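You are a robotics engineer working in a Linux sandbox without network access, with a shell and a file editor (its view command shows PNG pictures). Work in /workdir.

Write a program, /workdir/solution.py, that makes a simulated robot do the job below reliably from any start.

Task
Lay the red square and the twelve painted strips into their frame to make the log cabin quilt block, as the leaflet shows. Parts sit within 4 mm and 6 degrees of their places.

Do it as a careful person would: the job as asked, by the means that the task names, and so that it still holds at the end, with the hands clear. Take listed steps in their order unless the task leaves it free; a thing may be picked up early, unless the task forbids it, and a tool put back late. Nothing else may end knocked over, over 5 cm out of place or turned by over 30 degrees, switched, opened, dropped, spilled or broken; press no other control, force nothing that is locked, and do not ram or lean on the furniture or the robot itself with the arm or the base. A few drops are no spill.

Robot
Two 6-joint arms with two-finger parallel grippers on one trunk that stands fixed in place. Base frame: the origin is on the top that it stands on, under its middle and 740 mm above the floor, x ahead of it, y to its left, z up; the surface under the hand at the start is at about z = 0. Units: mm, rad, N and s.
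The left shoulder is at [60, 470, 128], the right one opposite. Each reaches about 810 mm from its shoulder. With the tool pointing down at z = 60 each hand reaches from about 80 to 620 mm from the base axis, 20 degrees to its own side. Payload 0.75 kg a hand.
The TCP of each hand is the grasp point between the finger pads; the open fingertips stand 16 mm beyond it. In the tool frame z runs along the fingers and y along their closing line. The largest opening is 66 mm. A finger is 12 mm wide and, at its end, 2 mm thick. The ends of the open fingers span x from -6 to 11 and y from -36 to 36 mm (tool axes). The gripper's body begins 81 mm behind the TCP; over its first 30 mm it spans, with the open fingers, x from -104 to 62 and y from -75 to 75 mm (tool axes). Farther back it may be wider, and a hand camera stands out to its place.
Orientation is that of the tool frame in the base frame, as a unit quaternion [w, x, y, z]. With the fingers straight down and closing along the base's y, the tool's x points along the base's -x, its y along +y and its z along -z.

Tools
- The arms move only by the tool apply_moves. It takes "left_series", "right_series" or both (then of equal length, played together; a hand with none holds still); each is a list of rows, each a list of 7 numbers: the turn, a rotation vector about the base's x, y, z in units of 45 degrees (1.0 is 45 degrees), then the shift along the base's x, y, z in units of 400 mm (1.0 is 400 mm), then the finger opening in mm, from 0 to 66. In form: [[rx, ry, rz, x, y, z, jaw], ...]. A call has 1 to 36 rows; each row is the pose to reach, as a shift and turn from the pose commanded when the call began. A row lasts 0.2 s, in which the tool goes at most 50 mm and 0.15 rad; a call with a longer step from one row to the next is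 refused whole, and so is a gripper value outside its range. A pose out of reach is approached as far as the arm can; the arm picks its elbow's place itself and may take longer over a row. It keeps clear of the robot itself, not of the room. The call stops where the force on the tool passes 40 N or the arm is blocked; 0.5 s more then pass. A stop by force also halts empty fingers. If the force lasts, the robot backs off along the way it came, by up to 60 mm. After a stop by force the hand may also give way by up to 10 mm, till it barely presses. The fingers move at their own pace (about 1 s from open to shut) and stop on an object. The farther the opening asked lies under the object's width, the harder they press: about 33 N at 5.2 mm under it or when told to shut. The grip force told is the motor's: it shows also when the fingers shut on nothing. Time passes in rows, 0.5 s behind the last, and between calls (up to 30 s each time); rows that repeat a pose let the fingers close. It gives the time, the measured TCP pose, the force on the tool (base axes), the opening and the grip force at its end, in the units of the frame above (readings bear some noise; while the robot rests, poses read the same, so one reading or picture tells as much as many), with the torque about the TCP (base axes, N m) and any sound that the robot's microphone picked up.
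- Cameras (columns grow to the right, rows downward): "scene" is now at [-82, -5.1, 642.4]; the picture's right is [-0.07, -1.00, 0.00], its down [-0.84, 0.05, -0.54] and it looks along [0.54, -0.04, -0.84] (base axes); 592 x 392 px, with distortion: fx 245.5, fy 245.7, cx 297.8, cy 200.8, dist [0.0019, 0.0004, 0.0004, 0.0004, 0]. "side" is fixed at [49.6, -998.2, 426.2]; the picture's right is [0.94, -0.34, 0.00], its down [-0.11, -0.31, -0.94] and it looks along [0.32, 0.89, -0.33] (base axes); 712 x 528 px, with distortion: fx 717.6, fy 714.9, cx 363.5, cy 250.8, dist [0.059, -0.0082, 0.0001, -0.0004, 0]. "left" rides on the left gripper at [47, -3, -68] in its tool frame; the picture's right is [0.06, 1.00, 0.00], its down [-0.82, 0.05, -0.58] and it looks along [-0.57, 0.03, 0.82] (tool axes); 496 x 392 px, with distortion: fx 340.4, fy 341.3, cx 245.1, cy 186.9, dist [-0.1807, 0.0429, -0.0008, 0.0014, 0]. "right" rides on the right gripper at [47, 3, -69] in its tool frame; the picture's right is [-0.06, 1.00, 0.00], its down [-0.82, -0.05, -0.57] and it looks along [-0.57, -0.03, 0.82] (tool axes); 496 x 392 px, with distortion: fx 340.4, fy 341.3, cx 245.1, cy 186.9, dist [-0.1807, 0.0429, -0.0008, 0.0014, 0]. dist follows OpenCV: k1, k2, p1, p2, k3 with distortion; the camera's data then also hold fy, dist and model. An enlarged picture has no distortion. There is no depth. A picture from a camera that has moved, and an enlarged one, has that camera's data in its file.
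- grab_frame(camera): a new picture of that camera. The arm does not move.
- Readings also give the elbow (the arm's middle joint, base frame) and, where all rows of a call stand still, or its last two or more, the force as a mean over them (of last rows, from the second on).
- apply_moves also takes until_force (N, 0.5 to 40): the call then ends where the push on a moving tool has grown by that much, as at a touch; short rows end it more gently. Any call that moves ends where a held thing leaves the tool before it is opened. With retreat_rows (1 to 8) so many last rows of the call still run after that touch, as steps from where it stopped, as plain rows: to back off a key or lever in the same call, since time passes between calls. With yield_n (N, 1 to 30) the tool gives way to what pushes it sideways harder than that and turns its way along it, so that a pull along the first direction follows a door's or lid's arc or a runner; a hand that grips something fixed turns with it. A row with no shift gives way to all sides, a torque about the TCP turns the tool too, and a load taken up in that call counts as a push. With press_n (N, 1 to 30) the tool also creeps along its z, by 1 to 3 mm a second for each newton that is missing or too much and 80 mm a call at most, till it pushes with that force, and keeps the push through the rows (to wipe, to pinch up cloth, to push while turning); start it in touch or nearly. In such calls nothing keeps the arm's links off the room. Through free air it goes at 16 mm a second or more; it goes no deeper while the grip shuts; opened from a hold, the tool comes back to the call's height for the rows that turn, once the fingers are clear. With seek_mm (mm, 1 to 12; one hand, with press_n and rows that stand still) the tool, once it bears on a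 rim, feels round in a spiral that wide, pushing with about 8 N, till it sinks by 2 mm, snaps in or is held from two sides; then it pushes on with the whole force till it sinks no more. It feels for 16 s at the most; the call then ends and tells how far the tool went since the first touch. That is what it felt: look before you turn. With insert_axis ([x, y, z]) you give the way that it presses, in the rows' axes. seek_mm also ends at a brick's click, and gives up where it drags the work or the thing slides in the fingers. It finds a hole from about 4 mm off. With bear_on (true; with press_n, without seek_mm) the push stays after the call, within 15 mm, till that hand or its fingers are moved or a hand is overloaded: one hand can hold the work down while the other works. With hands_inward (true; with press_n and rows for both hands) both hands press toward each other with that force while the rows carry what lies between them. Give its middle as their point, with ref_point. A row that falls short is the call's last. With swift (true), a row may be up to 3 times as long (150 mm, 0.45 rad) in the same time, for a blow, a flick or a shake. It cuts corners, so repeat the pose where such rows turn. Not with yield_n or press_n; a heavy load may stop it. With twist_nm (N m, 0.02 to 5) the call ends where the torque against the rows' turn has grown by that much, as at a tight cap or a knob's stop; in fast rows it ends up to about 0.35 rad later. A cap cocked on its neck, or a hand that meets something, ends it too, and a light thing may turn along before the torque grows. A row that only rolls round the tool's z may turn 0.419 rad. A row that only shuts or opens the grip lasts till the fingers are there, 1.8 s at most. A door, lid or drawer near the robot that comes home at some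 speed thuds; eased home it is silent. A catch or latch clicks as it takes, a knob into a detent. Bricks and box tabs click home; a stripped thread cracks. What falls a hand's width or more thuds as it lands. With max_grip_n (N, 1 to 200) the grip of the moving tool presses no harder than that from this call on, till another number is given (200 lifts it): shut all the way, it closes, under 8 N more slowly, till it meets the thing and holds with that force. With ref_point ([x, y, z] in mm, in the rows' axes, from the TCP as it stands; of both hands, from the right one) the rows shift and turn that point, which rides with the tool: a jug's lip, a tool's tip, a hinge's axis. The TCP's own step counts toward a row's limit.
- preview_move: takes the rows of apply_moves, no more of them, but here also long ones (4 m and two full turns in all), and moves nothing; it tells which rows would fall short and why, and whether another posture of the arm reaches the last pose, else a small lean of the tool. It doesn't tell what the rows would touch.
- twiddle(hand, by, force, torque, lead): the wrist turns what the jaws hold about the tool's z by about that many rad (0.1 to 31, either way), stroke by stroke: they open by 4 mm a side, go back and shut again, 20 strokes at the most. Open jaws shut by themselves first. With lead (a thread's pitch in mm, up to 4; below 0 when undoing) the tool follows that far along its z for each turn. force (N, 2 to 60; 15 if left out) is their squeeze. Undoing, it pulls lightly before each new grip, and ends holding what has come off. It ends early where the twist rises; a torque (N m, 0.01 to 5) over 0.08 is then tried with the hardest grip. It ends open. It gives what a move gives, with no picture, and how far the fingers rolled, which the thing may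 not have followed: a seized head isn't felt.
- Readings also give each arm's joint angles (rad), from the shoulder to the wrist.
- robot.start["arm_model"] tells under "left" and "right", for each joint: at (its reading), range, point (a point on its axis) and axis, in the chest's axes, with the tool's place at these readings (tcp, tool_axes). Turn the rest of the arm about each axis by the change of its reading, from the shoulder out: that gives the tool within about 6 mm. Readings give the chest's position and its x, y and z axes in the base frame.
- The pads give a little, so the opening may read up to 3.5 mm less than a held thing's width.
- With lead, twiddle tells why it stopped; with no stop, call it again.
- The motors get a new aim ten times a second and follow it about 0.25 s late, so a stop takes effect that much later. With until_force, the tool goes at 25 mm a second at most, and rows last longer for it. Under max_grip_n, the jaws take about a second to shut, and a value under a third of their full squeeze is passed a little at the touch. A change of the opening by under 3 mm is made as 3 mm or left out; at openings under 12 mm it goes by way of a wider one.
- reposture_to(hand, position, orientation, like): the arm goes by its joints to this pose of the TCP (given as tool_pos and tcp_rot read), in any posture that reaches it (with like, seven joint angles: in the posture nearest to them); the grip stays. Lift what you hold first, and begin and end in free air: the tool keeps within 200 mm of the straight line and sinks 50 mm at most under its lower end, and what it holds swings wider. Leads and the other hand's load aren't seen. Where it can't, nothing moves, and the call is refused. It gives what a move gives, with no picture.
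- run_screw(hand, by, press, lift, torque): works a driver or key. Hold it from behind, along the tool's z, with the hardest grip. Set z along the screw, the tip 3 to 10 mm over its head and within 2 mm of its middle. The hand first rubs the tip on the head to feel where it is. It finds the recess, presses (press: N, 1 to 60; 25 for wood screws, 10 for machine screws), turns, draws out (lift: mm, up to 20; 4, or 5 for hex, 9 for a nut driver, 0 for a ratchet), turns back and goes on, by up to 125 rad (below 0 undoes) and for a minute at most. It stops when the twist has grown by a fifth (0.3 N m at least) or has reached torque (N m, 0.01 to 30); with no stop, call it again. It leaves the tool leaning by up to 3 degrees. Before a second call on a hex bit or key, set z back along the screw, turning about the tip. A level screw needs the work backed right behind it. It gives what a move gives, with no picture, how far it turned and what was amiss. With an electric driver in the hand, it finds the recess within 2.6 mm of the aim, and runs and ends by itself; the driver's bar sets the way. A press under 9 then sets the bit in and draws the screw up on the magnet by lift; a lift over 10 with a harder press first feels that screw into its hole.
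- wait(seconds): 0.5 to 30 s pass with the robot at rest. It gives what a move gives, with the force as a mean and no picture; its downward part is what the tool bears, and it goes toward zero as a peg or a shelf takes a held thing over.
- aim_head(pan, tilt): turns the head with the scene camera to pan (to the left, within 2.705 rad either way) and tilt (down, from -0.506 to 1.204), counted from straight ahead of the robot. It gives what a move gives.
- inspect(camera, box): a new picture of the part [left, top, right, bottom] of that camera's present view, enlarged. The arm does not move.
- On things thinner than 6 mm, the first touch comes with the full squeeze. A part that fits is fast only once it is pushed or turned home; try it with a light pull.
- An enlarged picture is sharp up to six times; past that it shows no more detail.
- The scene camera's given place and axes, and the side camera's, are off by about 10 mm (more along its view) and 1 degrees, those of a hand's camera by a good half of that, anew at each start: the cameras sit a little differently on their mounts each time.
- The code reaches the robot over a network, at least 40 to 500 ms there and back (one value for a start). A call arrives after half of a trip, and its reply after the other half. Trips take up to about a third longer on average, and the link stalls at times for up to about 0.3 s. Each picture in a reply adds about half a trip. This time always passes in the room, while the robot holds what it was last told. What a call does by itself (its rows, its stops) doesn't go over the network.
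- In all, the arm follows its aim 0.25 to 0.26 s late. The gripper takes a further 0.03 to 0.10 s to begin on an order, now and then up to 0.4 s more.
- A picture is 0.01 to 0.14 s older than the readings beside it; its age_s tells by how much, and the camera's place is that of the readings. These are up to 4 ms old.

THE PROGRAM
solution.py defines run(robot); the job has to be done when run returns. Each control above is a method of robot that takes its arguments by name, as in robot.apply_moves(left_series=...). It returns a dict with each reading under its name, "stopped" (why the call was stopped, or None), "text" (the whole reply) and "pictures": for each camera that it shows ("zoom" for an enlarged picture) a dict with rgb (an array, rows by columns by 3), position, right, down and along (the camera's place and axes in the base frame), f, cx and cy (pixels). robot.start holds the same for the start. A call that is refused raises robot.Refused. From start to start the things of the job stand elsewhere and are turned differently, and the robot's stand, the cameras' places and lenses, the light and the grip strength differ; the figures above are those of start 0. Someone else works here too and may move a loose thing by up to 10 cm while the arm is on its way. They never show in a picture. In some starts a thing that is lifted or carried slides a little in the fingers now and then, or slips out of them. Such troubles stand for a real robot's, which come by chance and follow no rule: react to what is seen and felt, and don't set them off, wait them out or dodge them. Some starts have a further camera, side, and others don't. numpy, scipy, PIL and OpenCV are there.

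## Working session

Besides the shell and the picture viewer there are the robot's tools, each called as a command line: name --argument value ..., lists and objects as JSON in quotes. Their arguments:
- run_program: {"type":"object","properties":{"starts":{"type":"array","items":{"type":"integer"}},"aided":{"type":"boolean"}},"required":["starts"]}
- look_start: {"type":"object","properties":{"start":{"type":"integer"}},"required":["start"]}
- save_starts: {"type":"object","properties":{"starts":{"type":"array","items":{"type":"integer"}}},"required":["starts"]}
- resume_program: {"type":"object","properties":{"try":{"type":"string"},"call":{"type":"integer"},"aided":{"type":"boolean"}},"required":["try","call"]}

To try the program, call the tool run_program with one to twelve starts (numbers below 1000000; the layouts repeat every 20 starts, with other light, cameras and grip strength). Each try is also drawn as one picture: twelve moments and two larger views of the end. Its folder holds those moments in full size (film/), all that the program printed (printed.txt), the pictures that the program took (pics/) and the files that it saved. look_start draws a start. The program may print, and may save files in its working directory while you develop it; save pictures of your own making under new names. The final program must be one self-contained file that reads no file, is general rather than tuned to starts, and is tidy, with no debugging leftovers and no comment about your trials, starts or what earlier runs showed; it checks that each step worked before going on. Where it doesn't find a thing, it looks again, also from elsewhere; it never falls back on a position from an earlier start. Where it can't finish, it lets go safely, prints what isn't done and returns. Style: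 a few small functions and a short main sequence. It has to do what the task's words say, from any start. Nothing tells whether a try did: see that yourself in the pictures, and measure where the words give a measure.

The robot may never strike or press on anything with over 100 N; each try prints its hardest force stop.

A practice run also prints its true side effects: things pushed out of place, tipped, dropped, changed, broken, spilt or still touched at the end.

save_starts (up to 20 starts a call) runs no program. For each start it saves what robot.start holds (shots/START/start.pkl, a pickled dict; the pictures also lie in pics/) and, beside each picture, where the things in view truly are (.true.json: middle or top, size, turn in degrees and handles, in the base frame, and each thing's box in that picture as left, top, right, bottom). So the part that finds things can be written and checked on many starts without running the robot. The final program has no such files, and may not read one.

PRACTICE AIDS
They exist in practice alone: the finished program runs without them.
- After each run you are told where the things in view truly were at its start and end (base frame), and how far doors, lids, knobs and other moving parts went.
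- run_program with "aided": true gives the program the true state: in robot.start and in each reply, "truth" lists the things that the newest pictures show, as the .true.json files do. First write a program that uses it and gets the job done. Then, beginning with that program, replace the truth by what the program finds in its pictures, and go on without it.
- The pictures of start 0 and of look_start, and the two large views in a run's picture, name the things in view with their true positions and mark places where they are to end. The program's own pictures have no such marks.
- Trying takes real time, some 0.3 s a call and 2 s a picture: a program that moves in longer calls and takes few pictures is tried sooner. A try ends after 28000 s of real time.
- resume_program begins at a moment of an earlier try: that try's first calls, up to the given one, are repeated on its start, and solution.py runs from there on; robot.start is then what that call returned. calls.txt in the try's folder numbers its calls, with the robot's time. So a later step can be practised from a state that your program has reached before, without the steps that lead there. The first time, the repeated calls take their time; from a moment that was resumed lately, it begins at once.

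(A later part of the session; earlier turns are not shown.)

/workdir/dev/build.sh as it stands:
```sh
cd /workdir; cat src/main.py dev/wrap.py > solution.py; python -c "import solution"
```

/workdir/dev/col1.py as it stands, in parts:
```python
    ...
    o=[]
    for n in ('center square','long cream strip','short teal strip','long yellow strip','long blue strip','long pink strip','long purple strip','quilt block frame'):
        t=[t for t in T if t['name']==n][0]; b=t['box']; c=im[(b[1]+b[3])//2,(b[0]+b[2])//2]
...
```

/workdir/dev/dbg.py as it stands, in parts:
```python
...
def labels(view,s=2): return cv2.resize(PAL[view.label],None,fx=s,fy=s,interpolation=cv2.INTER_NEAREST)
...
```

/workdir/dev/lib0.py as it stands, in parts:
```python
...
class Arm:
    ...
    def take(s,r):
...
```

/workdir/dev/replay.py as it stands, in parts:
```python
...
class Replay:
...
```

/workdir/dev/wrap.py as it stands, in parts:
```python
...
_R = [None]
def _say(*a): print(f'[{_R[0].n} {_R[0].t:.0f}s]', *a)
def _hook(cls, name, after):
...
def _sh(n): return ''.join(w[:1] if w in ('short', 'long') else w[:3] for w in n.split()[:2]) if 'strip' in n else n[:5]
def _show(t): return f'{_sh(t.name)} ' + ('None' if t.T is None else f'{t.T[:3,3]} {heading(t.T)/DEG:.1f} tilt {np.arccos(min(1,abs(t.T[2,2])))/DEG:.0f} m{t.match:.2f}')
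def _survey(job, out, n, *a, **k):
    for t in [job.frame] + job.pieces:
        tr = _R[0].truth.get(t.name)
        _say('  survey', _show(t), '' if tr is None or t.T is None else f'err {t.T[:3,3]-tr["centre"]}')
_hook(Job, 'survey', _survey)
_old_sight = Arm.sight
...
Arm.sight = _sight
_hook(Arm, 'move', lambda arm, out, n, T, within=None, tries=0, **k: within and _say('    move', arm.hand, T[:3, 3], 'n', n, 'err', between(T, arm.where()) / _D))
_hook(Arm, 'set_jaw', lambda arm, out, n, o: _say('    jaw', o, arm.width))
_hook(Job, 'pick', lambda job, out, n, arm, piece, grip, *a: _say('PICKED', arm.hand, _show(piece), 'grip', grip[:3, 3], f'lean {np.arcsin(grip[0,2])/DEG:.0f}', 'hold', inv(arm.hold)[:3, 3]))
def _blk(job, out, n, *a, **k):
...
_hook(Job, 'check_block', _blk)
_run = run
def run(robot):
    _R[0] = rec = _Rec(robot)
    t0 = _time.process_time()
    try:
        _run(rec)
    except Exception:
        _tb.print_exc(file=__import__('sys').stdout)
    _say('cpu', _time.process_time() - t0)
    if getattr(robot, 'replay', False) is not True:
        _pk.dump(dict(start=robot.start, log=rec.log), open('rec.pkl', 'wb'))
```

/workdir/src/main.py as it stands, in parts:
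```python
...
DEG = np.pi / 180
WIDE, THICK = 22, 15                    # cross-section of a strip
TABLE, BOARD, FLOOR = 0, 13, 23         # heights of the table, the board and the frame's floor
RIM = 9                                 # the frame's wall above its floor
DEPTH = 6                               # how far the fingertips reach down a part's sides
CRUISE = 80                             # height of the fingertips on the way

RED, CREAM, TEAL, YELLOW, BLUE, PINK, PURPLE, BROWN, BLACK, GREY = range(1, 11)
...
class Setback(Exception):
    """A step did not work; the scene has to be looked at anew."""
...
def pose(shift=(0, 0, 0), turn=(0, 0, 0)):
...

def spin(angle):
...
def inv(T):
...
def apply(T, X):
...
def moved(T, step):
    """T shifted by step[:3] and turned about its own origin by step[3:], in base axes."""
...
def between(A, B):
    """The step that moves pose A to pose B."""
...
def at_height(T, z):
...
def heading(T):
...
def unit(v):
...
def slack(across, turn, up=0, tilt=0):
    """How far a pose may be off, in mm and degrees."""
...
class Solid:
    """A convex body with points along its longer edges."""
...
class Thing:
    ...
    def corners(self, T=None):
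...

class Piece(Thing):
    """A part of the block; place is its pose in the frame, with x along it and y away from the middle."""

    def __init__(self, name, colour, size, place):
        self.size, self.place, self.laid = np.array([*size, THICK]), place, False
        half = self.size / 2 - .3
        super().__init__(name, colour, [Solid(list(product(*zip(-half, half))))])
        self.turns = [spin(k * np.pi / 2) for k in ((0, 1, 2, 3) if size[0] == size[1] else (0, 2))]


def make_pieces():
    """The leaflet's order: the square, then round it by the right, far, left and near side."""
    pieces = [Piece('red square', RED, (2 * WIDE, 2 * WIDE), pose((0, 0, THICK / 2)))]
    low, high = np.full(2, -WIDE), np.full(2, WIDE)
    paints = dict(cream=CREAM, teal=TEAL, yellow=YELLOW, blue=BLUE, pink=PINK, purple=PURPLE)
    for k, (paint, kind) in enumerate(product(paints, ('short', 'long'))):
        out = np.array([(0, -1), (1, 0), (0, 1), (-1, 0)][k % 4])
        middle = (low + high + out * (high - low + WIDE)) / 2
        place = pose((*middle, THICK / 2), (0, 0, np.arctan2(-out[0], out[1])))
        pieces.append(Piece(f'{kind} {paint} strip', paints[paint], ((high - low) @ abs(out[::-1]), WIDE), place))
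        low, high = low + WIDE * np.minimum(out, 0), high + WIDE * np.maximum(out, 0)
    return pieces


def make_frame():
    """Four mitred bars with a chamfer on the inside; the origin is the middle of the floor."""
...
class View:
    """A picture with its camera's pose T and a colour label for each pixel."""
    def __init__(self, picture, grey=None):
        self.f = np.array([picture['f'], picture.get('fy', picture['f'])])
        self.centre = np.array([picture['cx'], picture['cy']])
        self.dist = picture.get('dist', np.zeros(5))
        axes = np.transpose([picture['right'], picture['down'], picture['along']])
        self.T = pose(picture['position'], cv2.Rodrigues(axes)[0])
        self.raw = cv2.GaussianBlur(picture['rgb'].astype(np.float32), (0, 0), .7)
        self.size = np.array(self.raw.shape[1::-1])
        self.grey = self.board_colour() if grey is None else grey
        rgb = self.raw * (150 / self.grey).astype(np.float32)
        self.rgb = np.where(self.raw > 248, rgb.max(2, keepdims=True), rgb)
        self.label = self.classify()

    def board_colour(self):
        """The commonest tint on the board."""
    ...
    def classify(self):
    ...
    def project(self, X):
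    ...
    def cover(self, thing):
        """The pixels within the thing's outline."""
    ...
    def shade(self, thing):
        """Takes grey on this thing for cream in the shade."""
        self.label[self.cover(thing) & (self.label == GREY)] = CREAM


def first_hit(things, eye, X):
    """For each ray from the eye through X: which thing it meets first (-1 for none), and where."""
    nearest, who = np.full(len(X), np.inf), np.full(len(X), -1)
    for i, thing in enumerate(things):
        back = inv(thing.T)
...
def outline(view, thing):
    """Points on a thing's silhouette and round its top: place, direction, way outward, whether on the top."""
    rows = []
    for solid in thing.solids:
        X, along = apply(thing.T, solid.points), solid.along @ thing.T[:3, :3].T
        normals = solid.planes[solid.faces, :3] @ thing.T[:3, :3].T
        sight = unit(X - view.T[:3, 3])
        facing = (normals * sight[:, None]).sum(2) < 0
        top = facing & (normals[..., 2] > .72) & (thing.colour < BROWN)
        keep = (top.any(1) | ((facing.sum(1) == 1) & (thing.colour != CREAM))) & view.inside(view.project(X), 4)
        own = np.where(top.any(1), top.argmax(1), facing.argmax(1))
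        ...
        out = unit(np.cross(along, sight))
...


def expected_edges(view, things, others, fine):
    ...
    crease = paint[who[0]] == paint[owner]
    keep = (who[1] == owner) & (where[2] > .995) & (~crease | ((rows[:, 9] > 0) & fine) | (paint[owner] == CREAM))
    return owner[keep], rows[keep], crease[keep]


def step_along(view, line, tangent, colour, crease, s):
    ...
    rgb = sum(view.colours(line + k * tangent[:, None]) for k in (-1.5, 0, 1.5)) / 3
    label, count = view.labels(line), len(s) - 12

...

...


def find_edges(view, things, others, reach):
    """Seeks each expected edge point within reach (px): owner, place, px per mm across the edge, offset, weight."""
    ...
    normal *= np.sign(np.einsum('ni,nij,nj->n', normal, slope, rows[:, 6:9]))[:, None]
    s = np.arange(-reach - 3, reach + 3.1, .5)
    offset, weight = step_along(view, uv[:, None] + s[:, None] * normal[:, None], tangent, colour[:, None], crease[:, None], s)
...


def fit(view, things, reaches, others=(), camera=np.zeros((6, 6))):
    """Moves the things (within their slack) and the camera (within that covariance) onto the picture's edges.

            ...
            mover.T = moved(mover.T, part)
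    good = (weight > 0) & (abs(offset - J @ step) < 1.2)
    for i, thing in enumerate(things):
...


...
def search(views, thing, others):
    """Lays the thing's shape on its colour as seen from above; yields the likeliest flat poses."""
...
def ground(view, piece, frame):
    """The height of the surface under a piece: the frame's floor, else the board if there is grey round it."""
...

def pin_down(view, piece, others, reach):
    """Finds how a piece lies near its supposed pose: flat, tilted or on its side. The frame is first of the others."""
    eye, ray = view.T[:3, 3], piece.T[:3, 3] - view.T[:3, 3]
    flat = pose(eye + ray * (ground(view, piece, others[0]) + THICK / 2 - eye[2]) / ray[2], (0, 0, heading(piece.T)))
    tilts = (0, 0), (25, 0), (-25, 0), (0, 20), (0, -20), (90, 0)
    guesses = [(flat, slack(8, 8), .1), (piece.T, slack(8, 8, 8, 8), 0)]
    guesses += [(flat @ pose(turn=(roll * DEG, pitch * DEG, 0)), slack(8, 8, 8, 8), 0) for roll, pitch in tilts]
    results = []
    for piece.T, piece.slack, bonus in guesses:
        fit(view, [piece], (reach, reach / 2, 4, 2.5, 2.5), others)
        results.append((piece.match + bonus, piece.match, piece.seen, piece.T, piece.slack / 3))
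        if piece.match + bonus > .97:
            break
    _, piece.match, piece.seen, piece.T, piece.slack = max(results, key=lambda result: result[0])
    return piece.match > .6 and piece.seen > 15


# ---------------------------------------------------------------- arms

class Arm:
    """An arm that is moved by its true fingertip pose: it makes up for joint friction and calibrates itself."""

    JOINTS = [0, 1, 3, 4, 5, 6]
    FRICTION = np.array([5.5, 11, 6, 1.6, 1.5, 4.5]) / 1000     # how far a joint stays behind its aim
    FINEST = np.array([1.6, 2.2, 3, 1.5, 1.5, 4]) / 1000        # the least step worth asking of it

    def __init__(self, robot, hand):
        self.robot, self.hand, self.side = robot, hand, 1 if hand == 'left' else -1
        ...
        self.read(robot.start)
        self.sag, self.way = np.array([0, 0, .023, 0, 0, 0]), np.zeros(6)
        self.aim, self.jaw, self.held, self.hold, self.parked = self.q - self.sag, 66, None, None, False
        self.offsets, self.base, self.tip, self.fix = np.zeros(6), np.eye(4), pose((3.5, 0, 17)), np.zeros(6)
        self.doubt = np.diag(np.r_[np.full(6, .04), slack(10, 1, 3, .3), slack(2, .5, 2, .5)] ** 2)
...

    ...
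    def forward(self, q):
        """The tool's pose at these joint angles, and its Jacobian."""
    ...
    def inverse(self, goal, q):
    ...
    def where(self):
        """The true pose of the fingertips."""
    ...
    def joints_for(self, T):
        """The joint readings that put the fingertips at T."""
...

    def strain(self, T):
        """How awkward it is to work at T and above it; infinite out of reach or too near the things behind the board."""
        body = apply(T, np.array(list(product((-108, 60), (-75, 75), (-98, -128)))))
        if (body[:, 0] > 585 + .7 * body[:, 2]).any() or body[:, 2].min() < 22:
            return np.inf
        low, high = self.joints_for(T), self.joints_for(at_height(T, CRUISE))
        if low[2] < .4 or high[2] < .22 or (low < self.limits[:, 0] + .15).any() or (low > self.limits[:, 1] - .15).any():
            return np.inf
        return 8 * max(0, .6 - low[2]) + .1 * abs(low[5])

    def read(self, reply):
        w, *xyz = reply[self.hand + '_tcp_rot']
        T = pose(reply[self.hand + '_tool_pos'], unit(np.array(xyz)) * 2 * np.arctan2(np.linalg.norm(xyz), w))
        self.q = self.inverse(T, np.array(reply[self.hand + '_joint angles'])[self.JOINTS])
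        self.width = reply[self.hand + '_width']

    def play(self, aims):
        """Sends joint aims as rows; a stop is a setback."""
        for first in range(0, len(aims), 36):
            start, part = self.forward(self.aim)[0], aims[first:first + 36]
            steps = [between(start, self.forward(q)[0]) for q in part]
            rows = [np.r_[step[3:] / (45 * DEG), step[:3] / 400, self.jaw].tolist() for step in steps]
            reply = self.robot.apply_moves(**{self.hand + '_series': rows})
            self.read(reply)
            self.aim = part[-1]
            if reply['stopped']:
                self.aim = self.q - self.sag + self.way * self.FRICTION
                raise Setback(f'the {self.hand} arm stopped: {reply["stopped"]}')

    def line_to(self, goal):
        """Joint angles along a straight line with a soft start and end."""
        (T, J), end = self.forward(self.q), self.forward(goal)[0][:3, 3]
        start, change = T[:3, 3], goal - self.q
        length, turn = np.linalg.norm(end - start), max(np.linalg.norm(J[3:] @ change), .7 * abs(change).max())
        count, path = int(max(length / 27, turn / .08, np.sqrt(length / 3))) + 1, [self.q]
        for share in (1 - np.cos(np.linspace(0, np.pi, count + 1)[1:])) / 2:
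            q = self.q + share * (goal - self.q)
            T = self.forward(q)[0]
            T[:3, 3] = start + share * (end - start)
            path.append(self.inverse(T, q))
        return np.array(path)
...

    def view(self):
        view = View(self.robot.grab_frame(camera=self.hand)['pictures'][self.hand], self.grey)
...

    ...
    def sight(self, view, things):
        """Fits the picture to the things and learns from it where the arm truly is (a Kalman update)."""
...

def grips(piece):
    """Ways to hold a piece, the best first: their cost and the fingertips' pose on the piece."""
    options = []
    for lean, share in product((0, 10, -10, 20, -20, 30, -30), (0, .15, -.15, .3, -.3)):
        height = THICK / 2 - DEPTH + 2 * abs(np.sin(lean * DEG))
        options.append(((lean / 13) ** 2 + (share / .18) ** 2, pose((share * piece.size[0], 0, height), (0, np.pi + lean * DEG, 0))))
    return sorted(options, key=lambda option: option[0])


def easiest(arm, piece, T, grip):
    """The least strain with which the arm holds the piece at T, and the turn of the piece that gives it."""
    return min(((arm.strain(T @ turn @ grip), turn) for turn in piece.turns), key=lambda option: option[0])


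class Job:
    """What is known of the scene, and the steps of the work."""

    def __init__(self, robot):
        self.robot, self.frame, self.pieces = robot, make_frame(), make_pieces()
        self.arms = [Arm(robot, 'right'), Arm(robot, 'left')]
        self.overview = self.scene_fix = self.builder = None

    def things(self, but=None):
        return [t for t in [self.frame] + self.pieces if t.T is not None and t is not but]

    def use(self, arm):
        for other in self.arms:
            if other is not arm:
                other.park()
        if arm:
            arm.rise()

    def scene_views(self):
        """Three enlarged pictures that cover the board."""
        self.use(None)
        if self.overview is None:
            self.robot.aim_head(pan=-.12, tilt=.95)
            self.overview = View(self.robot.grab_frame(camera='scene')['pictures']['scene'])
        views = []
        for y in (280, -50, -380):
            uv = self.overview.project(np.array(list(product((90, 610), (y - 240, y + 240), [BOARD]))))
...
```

View /workdir/pics/s.png

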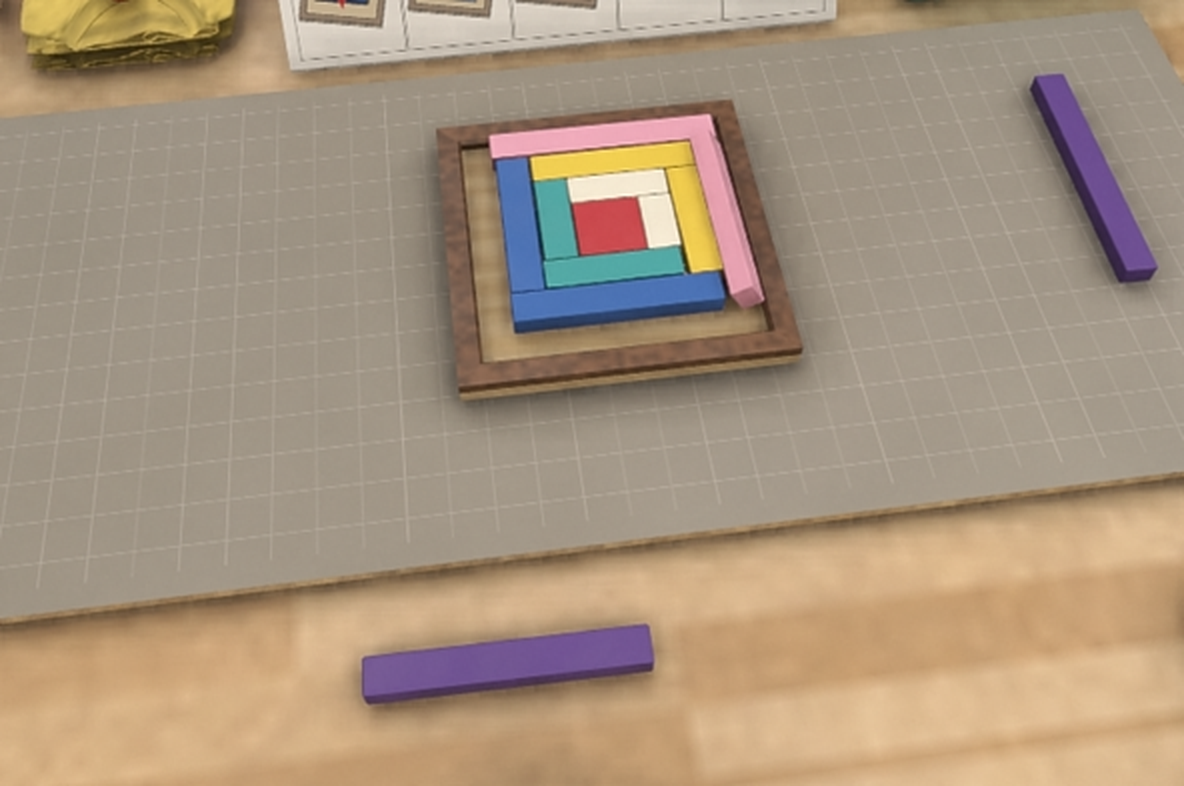

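```bash
cd /workdir && cp src/main.py dev/main_009.py && python - <<'E'
s=open('src/main.py').read()
def rep(a,b,n=1):
    global s
    assert s.count(a)>=1,(a,s.count(a))
    s=s.replace(a,b)
def cut(a,b,new):
    global s
    i=s.index(a); j=s.index(b,i) if b else len(s)
    s=s[:i]+new+s[j:]
rep("TABLE, BOARD, FLOOR = 0, 13, 23 ","TABLE, BOARD, FLOOR = 0, 13, 24 ")
rep("RIM = 9 ","RIM = 8 ")
rep("DEPTH = 6 ","DEPTH = 7 ")
rep("CRUISE = 80 ","CRUISE = 75 ")
cut("class Piece(Thing)","def make_pieces",'''class Piece(Thing):
    """A part of the block; place is its pose in the frame, with x along it and y away from the middle."""

    def __init__(self, name, colour, size, place):
        self.size, self.place, self.laid = np.array([*size, THICK]), place, False
        half = self.size / 2 - .3
        super().__init__(name, colour, [Solid(list(product(*zip(-half, half))))])

    def flat(self):
        return abs(self.T[2, :3]).argmax() == 2

    def stance(self):
        """Axes on the piece with z up and y between the faces to hold it by, and its size along them."""
        up = abs(self.T[2, :3]).argmax()
        y, z = np.eye(3)[1 if up == 2 else 2], np.eye(3)[up] * np.sign(self.T[2, up])
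        axes = np.transpose([np.cross(y, z), y, z])
        return block_diag(axes, 1), self.size @ abs(axes)

    def turns(self):
        """The turns about the upright after which it looks the same."""
        axes, size = self.stance()
        return [axes @ spin(k * np.pi / 2) @ axes.T for k in ((0, 1, 2, 3) if size[0] == size[1] else (0, 2))]


''')
rep("""        self.label = self.classify()
""","""        self.label = self.classify()
        self.shaded = []
""")
rep("""        self.label[self.cover(thing) & (self.label == GREY)] = CREAM
""","""        self.label[self.cover(thing) & (self.label == GREY)] = CREAM
        self.shaded.append(thing)

    def loses_sides(self, thing):
        \"\"\"Whether the thing's sides look like the board.\"\"\"
        return thing.colour == CREAM and all(abs(apply(inv(t.T), thing.T[:3, 3])).max() > 88 for t in self.shaded)
""")
rep("(thing.colour != CREAM))) & view.inside","(not view.loses_sides(thing)))) & view.inside")
rep("""    keep = (who[1] == owner) & (where[2] > .995) & (~crease | ((rows[:, 9] > 0) & fine) | (paint[owner] == CREAM))
""","""    crease &= ~np.array([view.loses_sides(thing) for thing in things])[owner]
    keep = (who[1] == owner) & (where[2] > .995) & (~crease | ((rows[:, 9] > 0) & fine))
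""")
cut("    label, count = view.labels(line), len(s) - 12","def find_edges",'''    label, count = view.labels(line), len(s) - 16

    def at(a, k):
        return a[:, 8 + k:8 + k + count]

    before, here, after = (np.linalg.norm(at(rgb, k + 2) - at(rgb, k - 2), axis=2) for k in (-1, 0, 1))
    ok = (here >= before) & (here > after) & (here > 10) & (at(label, -4) == colour) & view.inside(at(line, 0), 3)
    ok &= crease | (at(label, 4) != colour) | (at(label, 8) != colour)
    ok &= (colour == BLACK) | ((at(label, 4) != BLACK) & (at(label, 6) != BLACK))
    score = ok * np.minimum(here, 60) * np.exp(-(s[8:-8] / s[-9]) ** 2)
    i, best = np.arange(len(line)), score.argmax(1)
    before, here, after, found = before[i, best], here[i, best], after[i, best], score[i, best] > 0
    offset = s[8 + best] + .25 * (after - before) / np.maximum(2 * here - after - before, 1e-6)
    return found * offset, found * np.minimum(here / 30, 1)


''')
rep("s = np.arange(-reach - 3, reach + 3.1, .5)","s = np.arange(-reach - 4, reach + 4.1, .5)")
rep("good = (weight > 0) & (abs(offset - J @ step) < 1.2)","good = (weight > 0) & (abs(offset - J @ step) < .8 + .35 * np.linalg.norm(slope, axis=1))")
cut("def pin_down","# ---------------------------------------------------------------- arms",'''def pin_down(view, piece, others, reach):
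    """Finds how a piece lies near its supposed pose: flat, tilted or on edge. The frame is first of the others."""
    eye, supposed = view.T[:3, 3], piece.T

    def at_level(z):
        ray = piece.T[:3, 3] - eye
        return moved(piece.T, np.r_[ray * (z - piece.corners()[:, 2].min()) / ray[2], 0, 0, 0])

    level = ground(view, piece, others[0])
    piece.T = pose(supposed[:3, 3], (0, 0, heading(supposed)))
    flat = at_level(level + .3)
    tilts = (0, 0), (25, 0), (-25, 0), (0, 20), (0, -20), (60, 0), (-60, 0), (90, 0), (0, 90)
    guesses = [(flat, slack(8, 8), .1), (supposed, slack(8, 8, 8, 8), 0)]
    guesses += [(flat @ pose(turn=(roll * DEG, pitch * DEG, 0)), slack(8, 8, 8, 8), 0) for roll, pitch in tilts]
    results = []
    for piece.T, piece.slack, bonus in guesses:
        fit(view, [piece], (reach, reach / 2, 4, 2.5, 2.5), others)
        results.append((piece.match + bonus, piece.match, piece.seen, piece.T, piece.slack / 3))
        if piece.match + bonus > .97:
            break
    _, piece.match, piece.seen, piece.T, piece.slack = max(results, key=lambda result: result[0])
    levels = (FLOOR, FLOOR + RIM, FLOOR + THICK) if level == FLOOR else (TABLE, BOARD)
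    piece.T = at_level(min(levels, key=lambda z: abs(z - piece.corners()[:, 2].min())) + .3)
    return piece.match > .6 and piece.seen > 15


''')
# ---- arm
rep("""    FRICTION = np.array([5.5, 11, 6, 1.6, 1.5, 4.5]) / 1000     # how far a joint stays behind its aim
    FINEST = np.array([1.6, 2.2, 3, 1.5, 1.5, 4]) / 1000        # the least step worth asking of it
""","""    FINEST = np.array([1.6, 2.2, 3, 1.5, 1.5, 4]) / 1000        # the least step worth asking of a joint
""")
rep("""        self.sag, self.way = np.array([0, 0, .023, 0, 0, 0]), np.zeros(6)
        self.aim, self.jaw, self.held, self.hold, self.parked = self.q - self.sag, 66, None, None, False
""","""        self.bias, self.way, self.aim, self.aim_known = np.zeros(6), np.zeros(6), self.q - self.lag(self.q, 0), False
        self.jaw, self.held, self.hold, self.parked = 66, None, None, False
""")
cut("    def strain(self, T):","    def view(self):",'''    def strain(self, T):
        """How awkward it is to work at T and above it; infinite out of reach or too near the things behind the board."""
        body = apply(T, np.array(list(product((-108, 60), (-75, 75), (-98, -128)))))
        if (body[:, 0] > 585 + .7 * body[:, 2]).any() or body[:, 2].min() < 20:
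            return np.inf
        if np.linalg.norm(apply(T, np.array([0, 0, -217])) - self.points[1]) > 610:
            return np.inf
        low, high = self.joints_for(T), self.joints_for(at_height(T, CRUISE))
        if low[2] < .4 or high[2] < .25 or low[4] < .4 or (abs(low - self.limits.mean(1)) > np.ptp(self.limits, axis=1) / 2 - .15).any():
            return np.inf
        return 8 * max(0, .7 - low[2]) + .1 * abs(low[5])

    def lag(self, q, way):
        """How far weight and friction keep the joints from their aims when they arrive at q, turning this way."""
        sag = .042 * np.linalg.norm((self.forward(q)[0][:3, 3] - self.points[1])[:2])
        return (np.array([0, sag, 8.5, 0, 1, 0]) - way * np.array([6.2, 4.5 + .4 * sag, 7, 2.5, 2.2, 5])) / 1000

    def read(self, reply):
        w, *xyz = reply[self.hand + '_tcp_rot']
        T = pose(reply[self.hand + '_tool_pos'], unit(np.array(xyz)) * 2 * np.arctan2(np.linalg.norm(xyz), w))
        self.q = self.inverse(T, np.array(reply[self.hand + '_joint angles'])[self.JOINTS])
        self.width, self.borne = reply[self.hand + '_width'], reply[self.hand + '_wrist_force'][2]

    def play(self, aims):
        """Sends joint aims as rows; a stop is a setback."""
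        poses = [self.forward(self.aim)[0]]
        for aim in aims:
            step = between(poses[-1], self.forward(aim)[0])
            count = int(max(np.linalg.norm(step[:3]) / 48, np.linalg.norm(step[3:]) / .144)) + 1
            poses += [moved(poses[-1], step * k / count) for k in range(1, count + 1)]
        for first in range(0, len(poses) - 1, 36):
            steps = [between(poses[first], T) for T in poses[first + 1:first + 37]]
            rows = [np.r_[step[3:] / (45 * DEG), step[:3] / 400, self.jaw].tolist() for step in steps]
            reply = self.robot.apply_moves(**{self.hand + '_series': rows})
            self.read(reply)
            if reply['stopped']:
                self.aim, self.aim_known = self.q - self.lag(self.q, 0), False
                raise Setback(f'the {self.hand} arm stopped: {reply["stopped"]}')
        self.aim = aims[-1]

    def line_to(self, goal):
        """Joint angles along a straight line with a soft start and end."""
        (T, J), end = self.forward(self.q), self.forward(goal)[0][:3, 3]
        start, change = T[:3, 3], goal - self.q
        length, turn = np.linalg.norm(end - start), max(np.linalg.norm(J[3:] @ change), .7 * abs(change).max())
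        count, path = int(max(length / 27, turn / .08, np.sqrt(length / 2))) + 2, [self.q]
        for share in (1 - np.cos(np.linspace(0, np.pi, count + 1)[1:])) / 2:
            q = self.q + share * change
            T = self.forward(q)[0]
            T[:3, 3] = start + share * (end - start)
            path.append(self.inverse(T, q))
        return np.array(path)

    def step_to(self, goal):
        """One move, with each joint's aim led by its lag; the wrist makes up for joints that stay."""
        J = self.forward(goal)[1] * np.array([1, 1, 1, 120, 120, 120])[:, None]
        rest = np.where(abs(goal - self.q) < self.FINEST, goal - self.q, 0)
        goal = goal - rest
        goal[3:5] += np.linalg.lstsq(J[:, 3:5], J @ rest, rcond=None)[0]
        path = self.line_to(goal)
        apart = abs(goal - path) > self.FINEST
        active, last = apart.any(0), len(path) - 1 - apart[::-1].argmax(0)
        way = np.where(active, np.sign(goal - path[last, range(6)]), self.way)
        self.bias, self.way = self.bias * np.where((way == self.way) & (abs(goal - path[0]) < .03), 1, .3), way
        aims = np.where(active, [q - self.lag(q, way) - self.bias for q in path[1:]], self.aim)
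        self.play([*aims, aims[-1]])
        self.bias = np.clip(self.bias + active * .6 * (self.q - goal), -.012, .012)

    def move(self, T, within=None, tries=5):
        """Goes to T; with a tolerance, corrects until the fingertips are that near. Returns what is left of the way."""
        goal, self.parked = self.joints_for(T), False
        if goal[2] <= .1:
            raise Setback(f'the {self.hand} arm does not reach that far')
        for _ in range(tries if within else 1):
            self.step_to(goal)
            error = between(self.where(), T)
            if within and (np.linalg.norm(error * (1, 1, .7, 40, 40, 60)) < within or self.borne > 10):
                break
        return error[:3]

    def set_jaw(self, opening):
        self.jaw = opening
        self.play([self.aim] * 2)

    def rise(self):
        if self.where()[2, 3] < CRUISE - 10:
            self.move(at_height(self.where(), CRUISE))

    def park(self):
        """Goes out of the way, where a move to a given pose also tells what the motors aim at."""
        if self.parked:
            return
        spot = pose((300, 440 * self.side, 170), (0, np.pi, 0))
        self.rise()
        self.move(spot)
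        if not self.aim_known:
            self.read(self.robot.reposture_to(hand=self.hand, position=spot[:3, 3].tolist(), orientation=[0, 0, 1, 0],
                                              like=np.insert(self.q, 2, 0).tolist()))
            self.aim, self.aim_known, self.bias = self.inverse(spot, self.q), True, np.zeros(6)
        self.parked = True

''')
cut("def grips(piece):",None,'''def grips(piece):
    """Ways to take a piece, the best first: their cost and the fingertips' pose on it before and after they shut."""
    axes, size = piece.stance()
    options = []
    for lean, roll, share in product((0, 10, -10, 20, -20, 30, -30), (0, 12, -12, 24, -24), (0, .15, -.15, .3, -.3)):
        height = size[2] / 2 - DEPTH + 2 * abs(np.sin(lean * DEG)) - abs(roll) / 16
        spot, tool = axes @ pose((share * size[0], 0, height)), pose(turn=(0, np.pi + lean * DEG, 0))
        cost = (lean / 13) ** 2 + (share / .18) ** 2 + abs(roll) / 1.5
        options.append((cost, spot @ pose(turn=(roll * DEG, 0, 0)) @ tool, spot @ tool))
    return sorted(options, key=lambda option: option[0])


def squared(hold):
    """A piece's pose in the hand once the fingers have squared and centred it."""
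    axis = hold[:3, abs(hold[1, :3]).argmax()]
    return moved(hold, np.r_[0, -hold[1, 3], 0, np.cross(axis * np.sign(axis[1]), (0, 1, 0))])


def best_view(views, T):
    return min(views, key=lambda view: np.linalg.norm(view.project(T[:3, 3]) / view.size - .5))


class Scene:
    """Where the frame and the pieces are, as the scene camera tells."""

    def __init__(self, robot):
        self.robot, self.frame, self.pieces = robot, make_frame(), make_pieces()
        self.overview = self.fix = None

    def things(self, but=None):
        return [t for t in [self.frame] + self.pieces if t.T is not None and t is not but]

    def zoom(self, middle, half):
        """An enlarged picture of a part of the table."""
        if self.overview is None:
            self.robot.aim_head(pan=-.12, tilt=.95)
            self.overview = View(self.robot.grab_frame(camera='scene')['pictures']['scene'])
        uv = self.overview.project(np.add((*middle, BOARD), list(product((-half, half), (-half, half), [0]))))
        box = np.r_[np.maximum(uv.min(0), 0), np.minimum(uv.max(0), self.overview.size)].astype(int).tolist()
        view = View(self.robot.inspect(camera='scene', box=box)['pictures']['zoom'], self.overview.grey)
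        if self.fix is not None:
            view.T = self.fix @ view.T
        return view

    def find_frame(self, views):
        """Finds the frame; the first time, its known size also sets the scene camera right."""
        frame, first = self.frame, self.fix is None
        T = next(search(views, frame, []), None)
        if T is None:
            raise Setback('the frame is not in sight')
        view, frame.T, frame.slack = best_view(views, T), at_height(T, FLOOR), slack(30, 5)
        given = view.T
        fit(view, [frame], (10, 6, 4, 2.5, 2.5), camera=first * np.diag(slack(8, .6, 8, .6) ** 2))
        if frame.match < .45:
            raise Setback('the frame is not clear')
        if first:
            self.fix, view.T = view.T @ inv(given), given
            for view in views:
                view.T = self.fix @ view.T
        frame.slack = slack(.5, .2)

    def find_pieces(self, views):
        """Finds the pieces that are not laid, the longer of each colour first; those that are not seen get no pose."""
        loose = [piece for piece in self.pieces if not piece.laid]
        for piece in loose:
            piece.T = None
        for piece in reversed(loose):
            for piece.T in search(views, piece, self.things()):
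                if pin_down(best_view(views, piece.T), piece, self.things(piece), 10):
                    break
            else:
                piece.T = None

    def survey(self):
        views = [self.zoom((350, y), 250) for y in (280, -50, -380)]
        before = self.frame.T
        self.find_frame(views)
        for piece in self.pieces:
            if piece.laid:
                piece.T = self.frame.T @ inv(before) @ piece.T
        self.check_block()
        self.find_pieces(views)

    def check_block(self):
        """Measures the frame and the pieces in it; those that are gone no longer count as laid."""
        view, block = self.zoom(self.frame.T[:2, 3], 135), [piece for piece in self.pieces if piece.laid]
        view.shade(self.frame)
        self.frame.slack = slack(3, 1)
        for piece in block:
            piece.T, piece.slack = self.frame.T @ piece.place, slack(3, 2)
        fit(view, [self.frame] + block, (20, 12, 6, 4, 2.5, 2.5))
        self.frame.slack = slack(.5, .2)
        if self.frame.match < .6:
            raise Setback('the frame has moved')
        for piece in block:
            piece.slack = slack(.7, .5)
            if piece.match < .75:
                piece.laid = pin_down(view, piece, self.things(piece), 20)

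    def misfit(self, piece):
        """The pose of a piece in its place."""
        options = [inv(self.frame.T @ piece.place) @ piece.T @ turn for turn in piece.turns()]
        return max(options, key=lambda T: T[0, 0])


class Job:
    """The steps of the work."""

    def __init__(self, robot):
        self.scene, self.arms = Scene(robot), [Arm(robot, 'right'), Arm(robot, 'left')]
        self.frame = self.scene.frame

    def use(self, arm=None):
        for other in self.arms:
            if other is not arm:
                other.park()

    def look(self, arm):
        """Takes a picture with the hand camera and measures the held piece, the arm and what lies round."""
        view = arm.view()
        view.shade(self.frame)
        if piece := arm.held:
            piece.T, piece.slack = arm.where() @ arm.hold, slack(2, 1, 2, 2)
            view.shade(piece)
            fit(view, [piece], (25, 12, 6, 3, 2.5))
            if piece.match < .5:
                raise Setback(f'the {piece.name} is not well in hand')
            arm.hold = squared(inv(arm.where()) @ piece.T)
            view.label[view.cover(piece)] = BLACK
        arm.sight(view, self.scene.things(arm.held))
        return view

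    def watch(self, arm, target, turn=0):
        """Looks at a point of the table from well above."""
        way = target[:2] - arm.points[0, :2]
        spot = arm.points[0, :2] + unit(way) * min(np.linalg.norm(way) - 60, 490)
        self.use(arm)
        arm.jaw = 66
        arm.move(pose((*spot, 160), (0, 0, np.arctan2(way[1], way[0]) + turn)) @ pose(turn=(0, np.pi, 0)))
        return self.look(arm)

    def calibrate(self):
        for arm in self.arms:
            for target, turn in ((self.frame.T[:3, 3], 0), (np.array([400, 280 * arm.side - 50]), 1.5), (self.frame.T[:3, 3], -1)):
                self.watch(arm, target, turn * arm.side)

    def crowding(self, piece, tool):
        """How badly the open fingers at this pose would meet the ground or other things."""
        half = piece.stance()[1][1] / 2
        X = apply(tool, np.array(list(product((-7, 0, 7), (-half - 12, -half - 6, half + 6, half + 12), (0, -8)))))
        others = self.scene.things(piece)
        inside = (first_hit(others, tool[:3, 3] + (0, 0, 500), X)[1] < 1).any()
        return 6 * inside + 2 * max(0, piece.corners()[:, 2].min() + 1 - X[:, 2].min())

    def plan(self, arm, piece, source, targets):
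        """The cheapest way for this arm to carry the piece from source to a target: cost and the grip to take."""
        best = np.inf, None
        for (cost, grip, held), turn in product(grips(piece), piece.turns()):
            if cost < best[0] and (cost := cost + arm.strain(source @ turn @ grip)) < best[0]:
                cost += min(arm.strain(T @ turn @ held) for T in targets)
                if cost < best[0] and (cost := cost + (source is piece.T and self.crowding(piece, source @ turn @ grip))) < best[0]:
                    best = cost, turn @ grip
        return best

    def places(self, piece):
        return [self.frame.T @ piece.place @ turn for turn in piece.turns()]

    def asides(self, arm, piece):
        """Poses on the bare table: between the arms, or for a piece on edge so far tipped that it falls flat."""
        if piece.flat():
            return [pose((135, 0, TABLE + THICK / 2), (0, 0, np.pi / 2)) @ turn for turn in piece.turns()]
        axes, size = piece.stance()
        way = np.sign(piece.T[:3, 2] @ (piece.T - self.frame.T)[:3, 3]) * arm.side
        height = TABLE + size[1:] @ (np.sin(50 * DEG), np.cos(50 * DEG)) / 2
        return [pose((85, 170 * arm.side, height), (arm.side * 50 * DEG, 0, 0)) @ spin((way < 0) * np.pi) @ axes.T]

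    def pick(self, arm, piece, grip):
        """Takes the piece, with a look from above and one from near."""
        self.use(arm)
        width = piece.stance()[1][1]
        for arm.jaw, height in ((66, None), (width + 14, DEPTH + 9)):
            tool = piece.T @ grip
            arm.move(moved(tool, np.r_[-height * tool[:3, 2], 0, 0, 0]) if height else at_height(tool, CRUISE))
            if not pin_down(self.look(arm), piece, self.scene.things(piece), 25):
                raise Setback(f'the {piece.name} is not where it was')
            if np.linalg.norm(between(tool, piece.T @ grip) * (1, 1, 1, 60, 60, 60)) > (8 if height else 25):
                return False
        arm.move(piece.T @ grip, 1.5, 3)
        arm.set_jaw(0)
        if not -4 < arm.width - width < 2:
            raise Setback(f'the fingers missed the {piece.name}')
        arm.held, arm.hold, piece.laid = piece, squared(inv(arm.where()) @ piece.T), False
        arm.rise()
        return True

    def release(self, arm, play):
        piece = arm.held
        piece.T, piece.slack, arm.held = arm.where() @ arm.hold, slack(4, 3), None
        arm.set_jaw(min(66, arm.width + 1.5 + 2 * play))
        arm.move(arm.where() @ pose((0, 0, -20)))
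        arm.rise()

    def put_aside(self, arm, targets):
        tool = min((T @ inv(arm.hold) for T in targets), key=arm.strain)
        arm.move(at_height(tool, CRUISE))
        arm.move(pose((0, 0, 12)) @ tool)
        arm.move(pose((0, 0, 1)) @ tool, 2.5, 3)
        self.release(arm, 4)

    def lay(self, arm):
        """Lowers the held piece beside its place, slides it up to the block and lets it drop in."""
        piece = arm.held
        turn = min(piece.turns(), key=lambda turn: arm.strain(self.frame.T @ piece.place @ turn @ inv(arm.hold)))
        squeeze, along = {PINK: 1, PURPLE: 2}.get(piece.colour, 0), self.lengthwise(piece)

        def tool(out, up):
            return self.frame.T @ piece.place @ pose((along, out, up)) @ turn @ inv(arm.hold)

        def lowest():
            tips = apply(tool(0, 0), np.array(list(product((-4.5, 4.5), [0], [0]))))
            return FLOOR + THICK + 2.3 - tips[:, 2].min()

        gap = 6 * (piece.colour != RED)
        arm.move(at_height(tool(gap, 0), CRUISE))
        self.look(arm)
        if self.frame.match < .5:
            raise Setback('the frame has moved')
        arm.move(tool(gap, 20))
        self.look(arm)
        if piece.colour == RED:
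            arm.move(tool(0, 2), 1.2)
        else:
            up = max(lowest(), 11 if squeeze else 0)
            if arm.move(tool(gap, up), 1.6)[2] < -3:
                raise Setback(f'the {piece.name} came down on something')
            self.look(arm)
            arm.move(tool(-squeeze, up), 1.2, 4)
            if squeeze:
                arm.move(tool(-.5, lowest()), 1.5, 3)
        self.release(arm, 1.5)
        piece.laid = True

    def lengthwise(self, piece):
        """A strip that ends at one wall keeps a little away from it."""
        middle = (piece.place[:3, 3] @ piece.place[:3, 0])
        return -1.2 * np.sign(round(middle)) if abs(middle) + piece.size[0] / 2 > 87 else 0

    def bring(self, piece):
        """One carry: into the frame where an arm can do that with ease, else to where the other arm can."""
        plans = []
        for arm in self.arms:
            asides = self.asides(arm, piece)
            cost, grip = self.plan(arm, piece, piece.T, asides)
            if piece.flat():
                cost += 4 + min(self.plan(other, piece, asides[0], self.places(piece))[0] for other in self.arms)
                plans.append((*self.plan(arm, piece, piece.T, self.places(piece)), arm, None))
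            plans.append((cost, grip, arm, asides))
        _, grip, arm, asides = min(plans, key=lambda plan: plan[0])
        if grip is None:
            raise Setback(f'the {piece.name} is out of reach')
        if not self.pick(arm, piece, grip):
            arm.rise()
        elif asides:
            self.put_aside(arm, asides)
        else:
            self.lay(arm)
            self.use()
            self.scene.check_block()

    def recover(self):
        for arm in self.arms:
            if arm.held and arm.width > 10:
                arm.rise()
                self.put_aside(arm, self.asides(arm, arm.held))
            elif arm.jaw == 0:
                arm.held = None
                arm.set_jaw(min(66, arm.width + 5))
        self.use()
        self.scene.survey()


def run(robot):
    job = Job(robot)
    job.recover()
    job.calibrate()
    for piece in job.scene.pieces:
        for _ in range(6):
            try:
                if piece.T is None:
                    raise Setback(f'the {piece.name} is not in sight')
                job.bring(piece)
                if piece.laid:
                    break
            except Setback as setback:
                print(setback)
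                job.recover()
    job.use()
''')
open('src/main.py','w').write(s)
s=open('dev/wrap.py').read()
rep("_hook(Job, 'survey', _survey)","_hook(Scene, 'survey', _survey)")
rep("    for t in [job.frame] + job.pieces:\n","    for t in [job.frame] + [p for p in job.pieces if not p.laid]:\n")
cut("_hook(Job, 'pick'","_run = run",'''def _pick(job, out, n, arm, piece, grip, *a):
    _say('PICKED' if out else 'REPLAN', arm.hand, _show(piece), 'grip', grip[:3, 3], f'lean {np.arcsin(grip[0,2])/DEG:.0f} roll {np.arcsin(grip[1,2])/DEG:.0f}', 'hold', out and inv(arm.hold)[:3, 3])
_hook(Job, 'pick', _pick)
def _true(sc, p):
    t, f = _R[0].truth.get(p.name), _R[0].truth.get('frame')
    if not t: return ''
    F = pose((*f['centre'][:2], 24), (0, 0, ((f['yaw'] + 45) % 90 - 45) * DEG))
    e = apply(inv(F @ p.place), np.array(t['centre'], float))
    return f"={e[0]:.0f},{e[1]:.0f}" + (f",z{e[2]:.0f}" if abs(e[2]) > 1 else '') + (f"t{t['tilt']}" if t['tilt'] > 1 else '')
def _blk(sc, out, n, *a, **k):
    def one(p):
        e = between(np.eye(4), sc.misfit(p)) / _D
        return f"{_sh(p.name)[:4].strip()}({e[0]:.1f},{e[1]:.1f},{e[5]:.0f}d" + (f",z{e[2]:.0f},r{e[3]:.0f},p{e[4]:.0f}" if abs(e[2:5]).max() > .5 else '') + f" m{p.match*100:.0f}){_true(sc, p)}"
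    _say('BLOCK', _show(sc.frame), ' '.join(one(p) for p in sc.pieces if p.laid))
_hook(Scene, 'check_block', _blk)
''')
rep("'err', between(T, arm.where()) / _D))","'err', between(T, arm.where()) / _D, f'F{arm.borne:.0f}'))")
rep("def _say(*a): print(f'[{_R[0].n} {_R[0].t:.0f}s]', *a)","""_L = []
def _say(*a): _L.append(' '.join((f'[{_R[0].n}] ' + ' '.join(map(str, a))).split()).replace('[ ', '['))
_print = print
def print(*a, **k):
    _say('!!', *a); _print(_L[-1])""")
rep("    _say('cpu', _time.process_time() - t0)\n","    _say('cpu', _time.process_time() - t0)\n    open('log.txt', 'w').write('\\n'.join(_L) + '\\n')\n")
rep("_tb.print_exc(file=__import__('sys').stdout)","_print(_tb.format_exc()[-900:]); _say(_tb.format_exc())")
open('dev/wrap.py','w').write(s)
E
sh dev/build.sh && cat > dev/s1.py <<'E'
# smoke test of planner on true layouts
from dbg import *
import re,time
r=Replay('009_start0'); job=S.Job.__new__(S.Job); job.arms=[S.Arm(r,'right'),S.Arm(r,'left')]
for blk in open('all.txt').read().split('---')[1:]:
    L=blk.strip().split('\n'); job.scene=sc=S.Scene(r); job.frame=sc.frame; by={p.name.replace('red','center'):p for p in sc.pieces}; by['quilt block frame']=sc.frame
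    for l in L[1:]:
        m=re.match(r'\s*(.*?) (\[.*?\]) (\[.*?\]) (\S+) (\d+)',l)
        if m and m[1] in by:
            c=eval(m[2]); yaw=float(m[4]); t=by[m[1]]
            t.T=S.pose((*c[:2],24),(0,0,((yaw+45)%90-45)*S.DEG)) if t is sc.frame else S.pose((*c[:2],c[2]-.5),(0,0,yaw*S.DEG))@S.pose(turn=(np.pi/2*(m[5]=='90'),0,0))
    out=[];t0=time.time()
    for p in sc.pieces:
        res=[]
        def pick(arm,piece,grip):
            res.append(f"{arm.hand[0]}{np.arcsin(grip[0,2])/S.DEG:.0f}/{np.arcsin(grip[1,2])/S.DEG:.0f}/{grip[0,3]:.0f}".replace('-0','0').replace('0/0/0','')); arm.held=piece; return True
        def aside(arm,ts): p.T=S.pose((*ts[0][:2,3],7.5),(0,0,S.heading(ts[0])))
        def lay(arm): p.laid=True; p.T=sc.frame.T@p.place
        job.pick,job.put_aside,job.lay,job.use=pick,aside,lay,lambda:None; sc.check_block=lambda:None
        try:
            for k in range(4):
                if not p.laid: job.bring(p)
        except S.Setback as e: res.append('XXX')
        out.append('>'.join(res)+('' if p.laid else '!!'))
    print(L[0].split()[0],f'{time.time()-t0:.0f}s',' '.join(out))
E
python dev/s1.py
```

```text
0 11s l2 r l>r r r l1>r r l10/0/-16 r l>r r l-1 r
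1 3s l r l r1 r l r-1 l r0/-90/0>r l r-1 l r
2 9s r r r-2 r r r2 r l-10/0/16 r l>r r l-1 r
3 11s r-2 r r r r l1>r r l10/0/-16 r l>r r l-1 r
4 12s r-1 r l>r r r l>r r l10/0/-16 r l>r r l-1 r
5 8s r0/-10/0 r r20/0/-10 r r r-2 r l10/0/-16 r r10/0/-20 r l-1 r
6 11s l0/-20/0 r r r r l10/0/-13>r r l10/0/-16 r l>r r l1 r
7 20s r1 r l>r r r r2 r l>r r l>r r l20/0/-23 r
8 11s r0/20/0 r r r r l>r r l10/0/-16 r l>r r l-1 r
9 10s r1 r l2 l1 r l>r r10/0/-16 l r l>r r-20/0/23 l r
10 10s l0/-20/0 r l>r r r r-20/0/13 r l30/0/-16 r l>r r l1 r
11 18s r r l>r r r r-10/0/13 r l>r r l>r r l-20/0/23 r
12 9s r r l-2 r r l>r r l r l>r r-1 l r
13 12s l2 r r1 r r l>r r20/0/-16 l10/0/-16 r l>r r l-1 r
14 13s r r l>r r r l>r r l-2 r l>r r l1 r
15 15s r r l>r r r l-1>r r l10/0/-16 r l>r r l-1 r
16 9s l0/-20/0 r r r r l-2>r r l-1 r l>r r l r
17 4s l r l-1 l r l2 r1 l r l>r r10/0/-23 l r
18 10s r0/-20/0 r l>r r r r r l10/0/-16 r l>r r l1 r
19 9s l-2 r r-1 r r r2 r l10/0/-16 r l2>r r l-1 r
```

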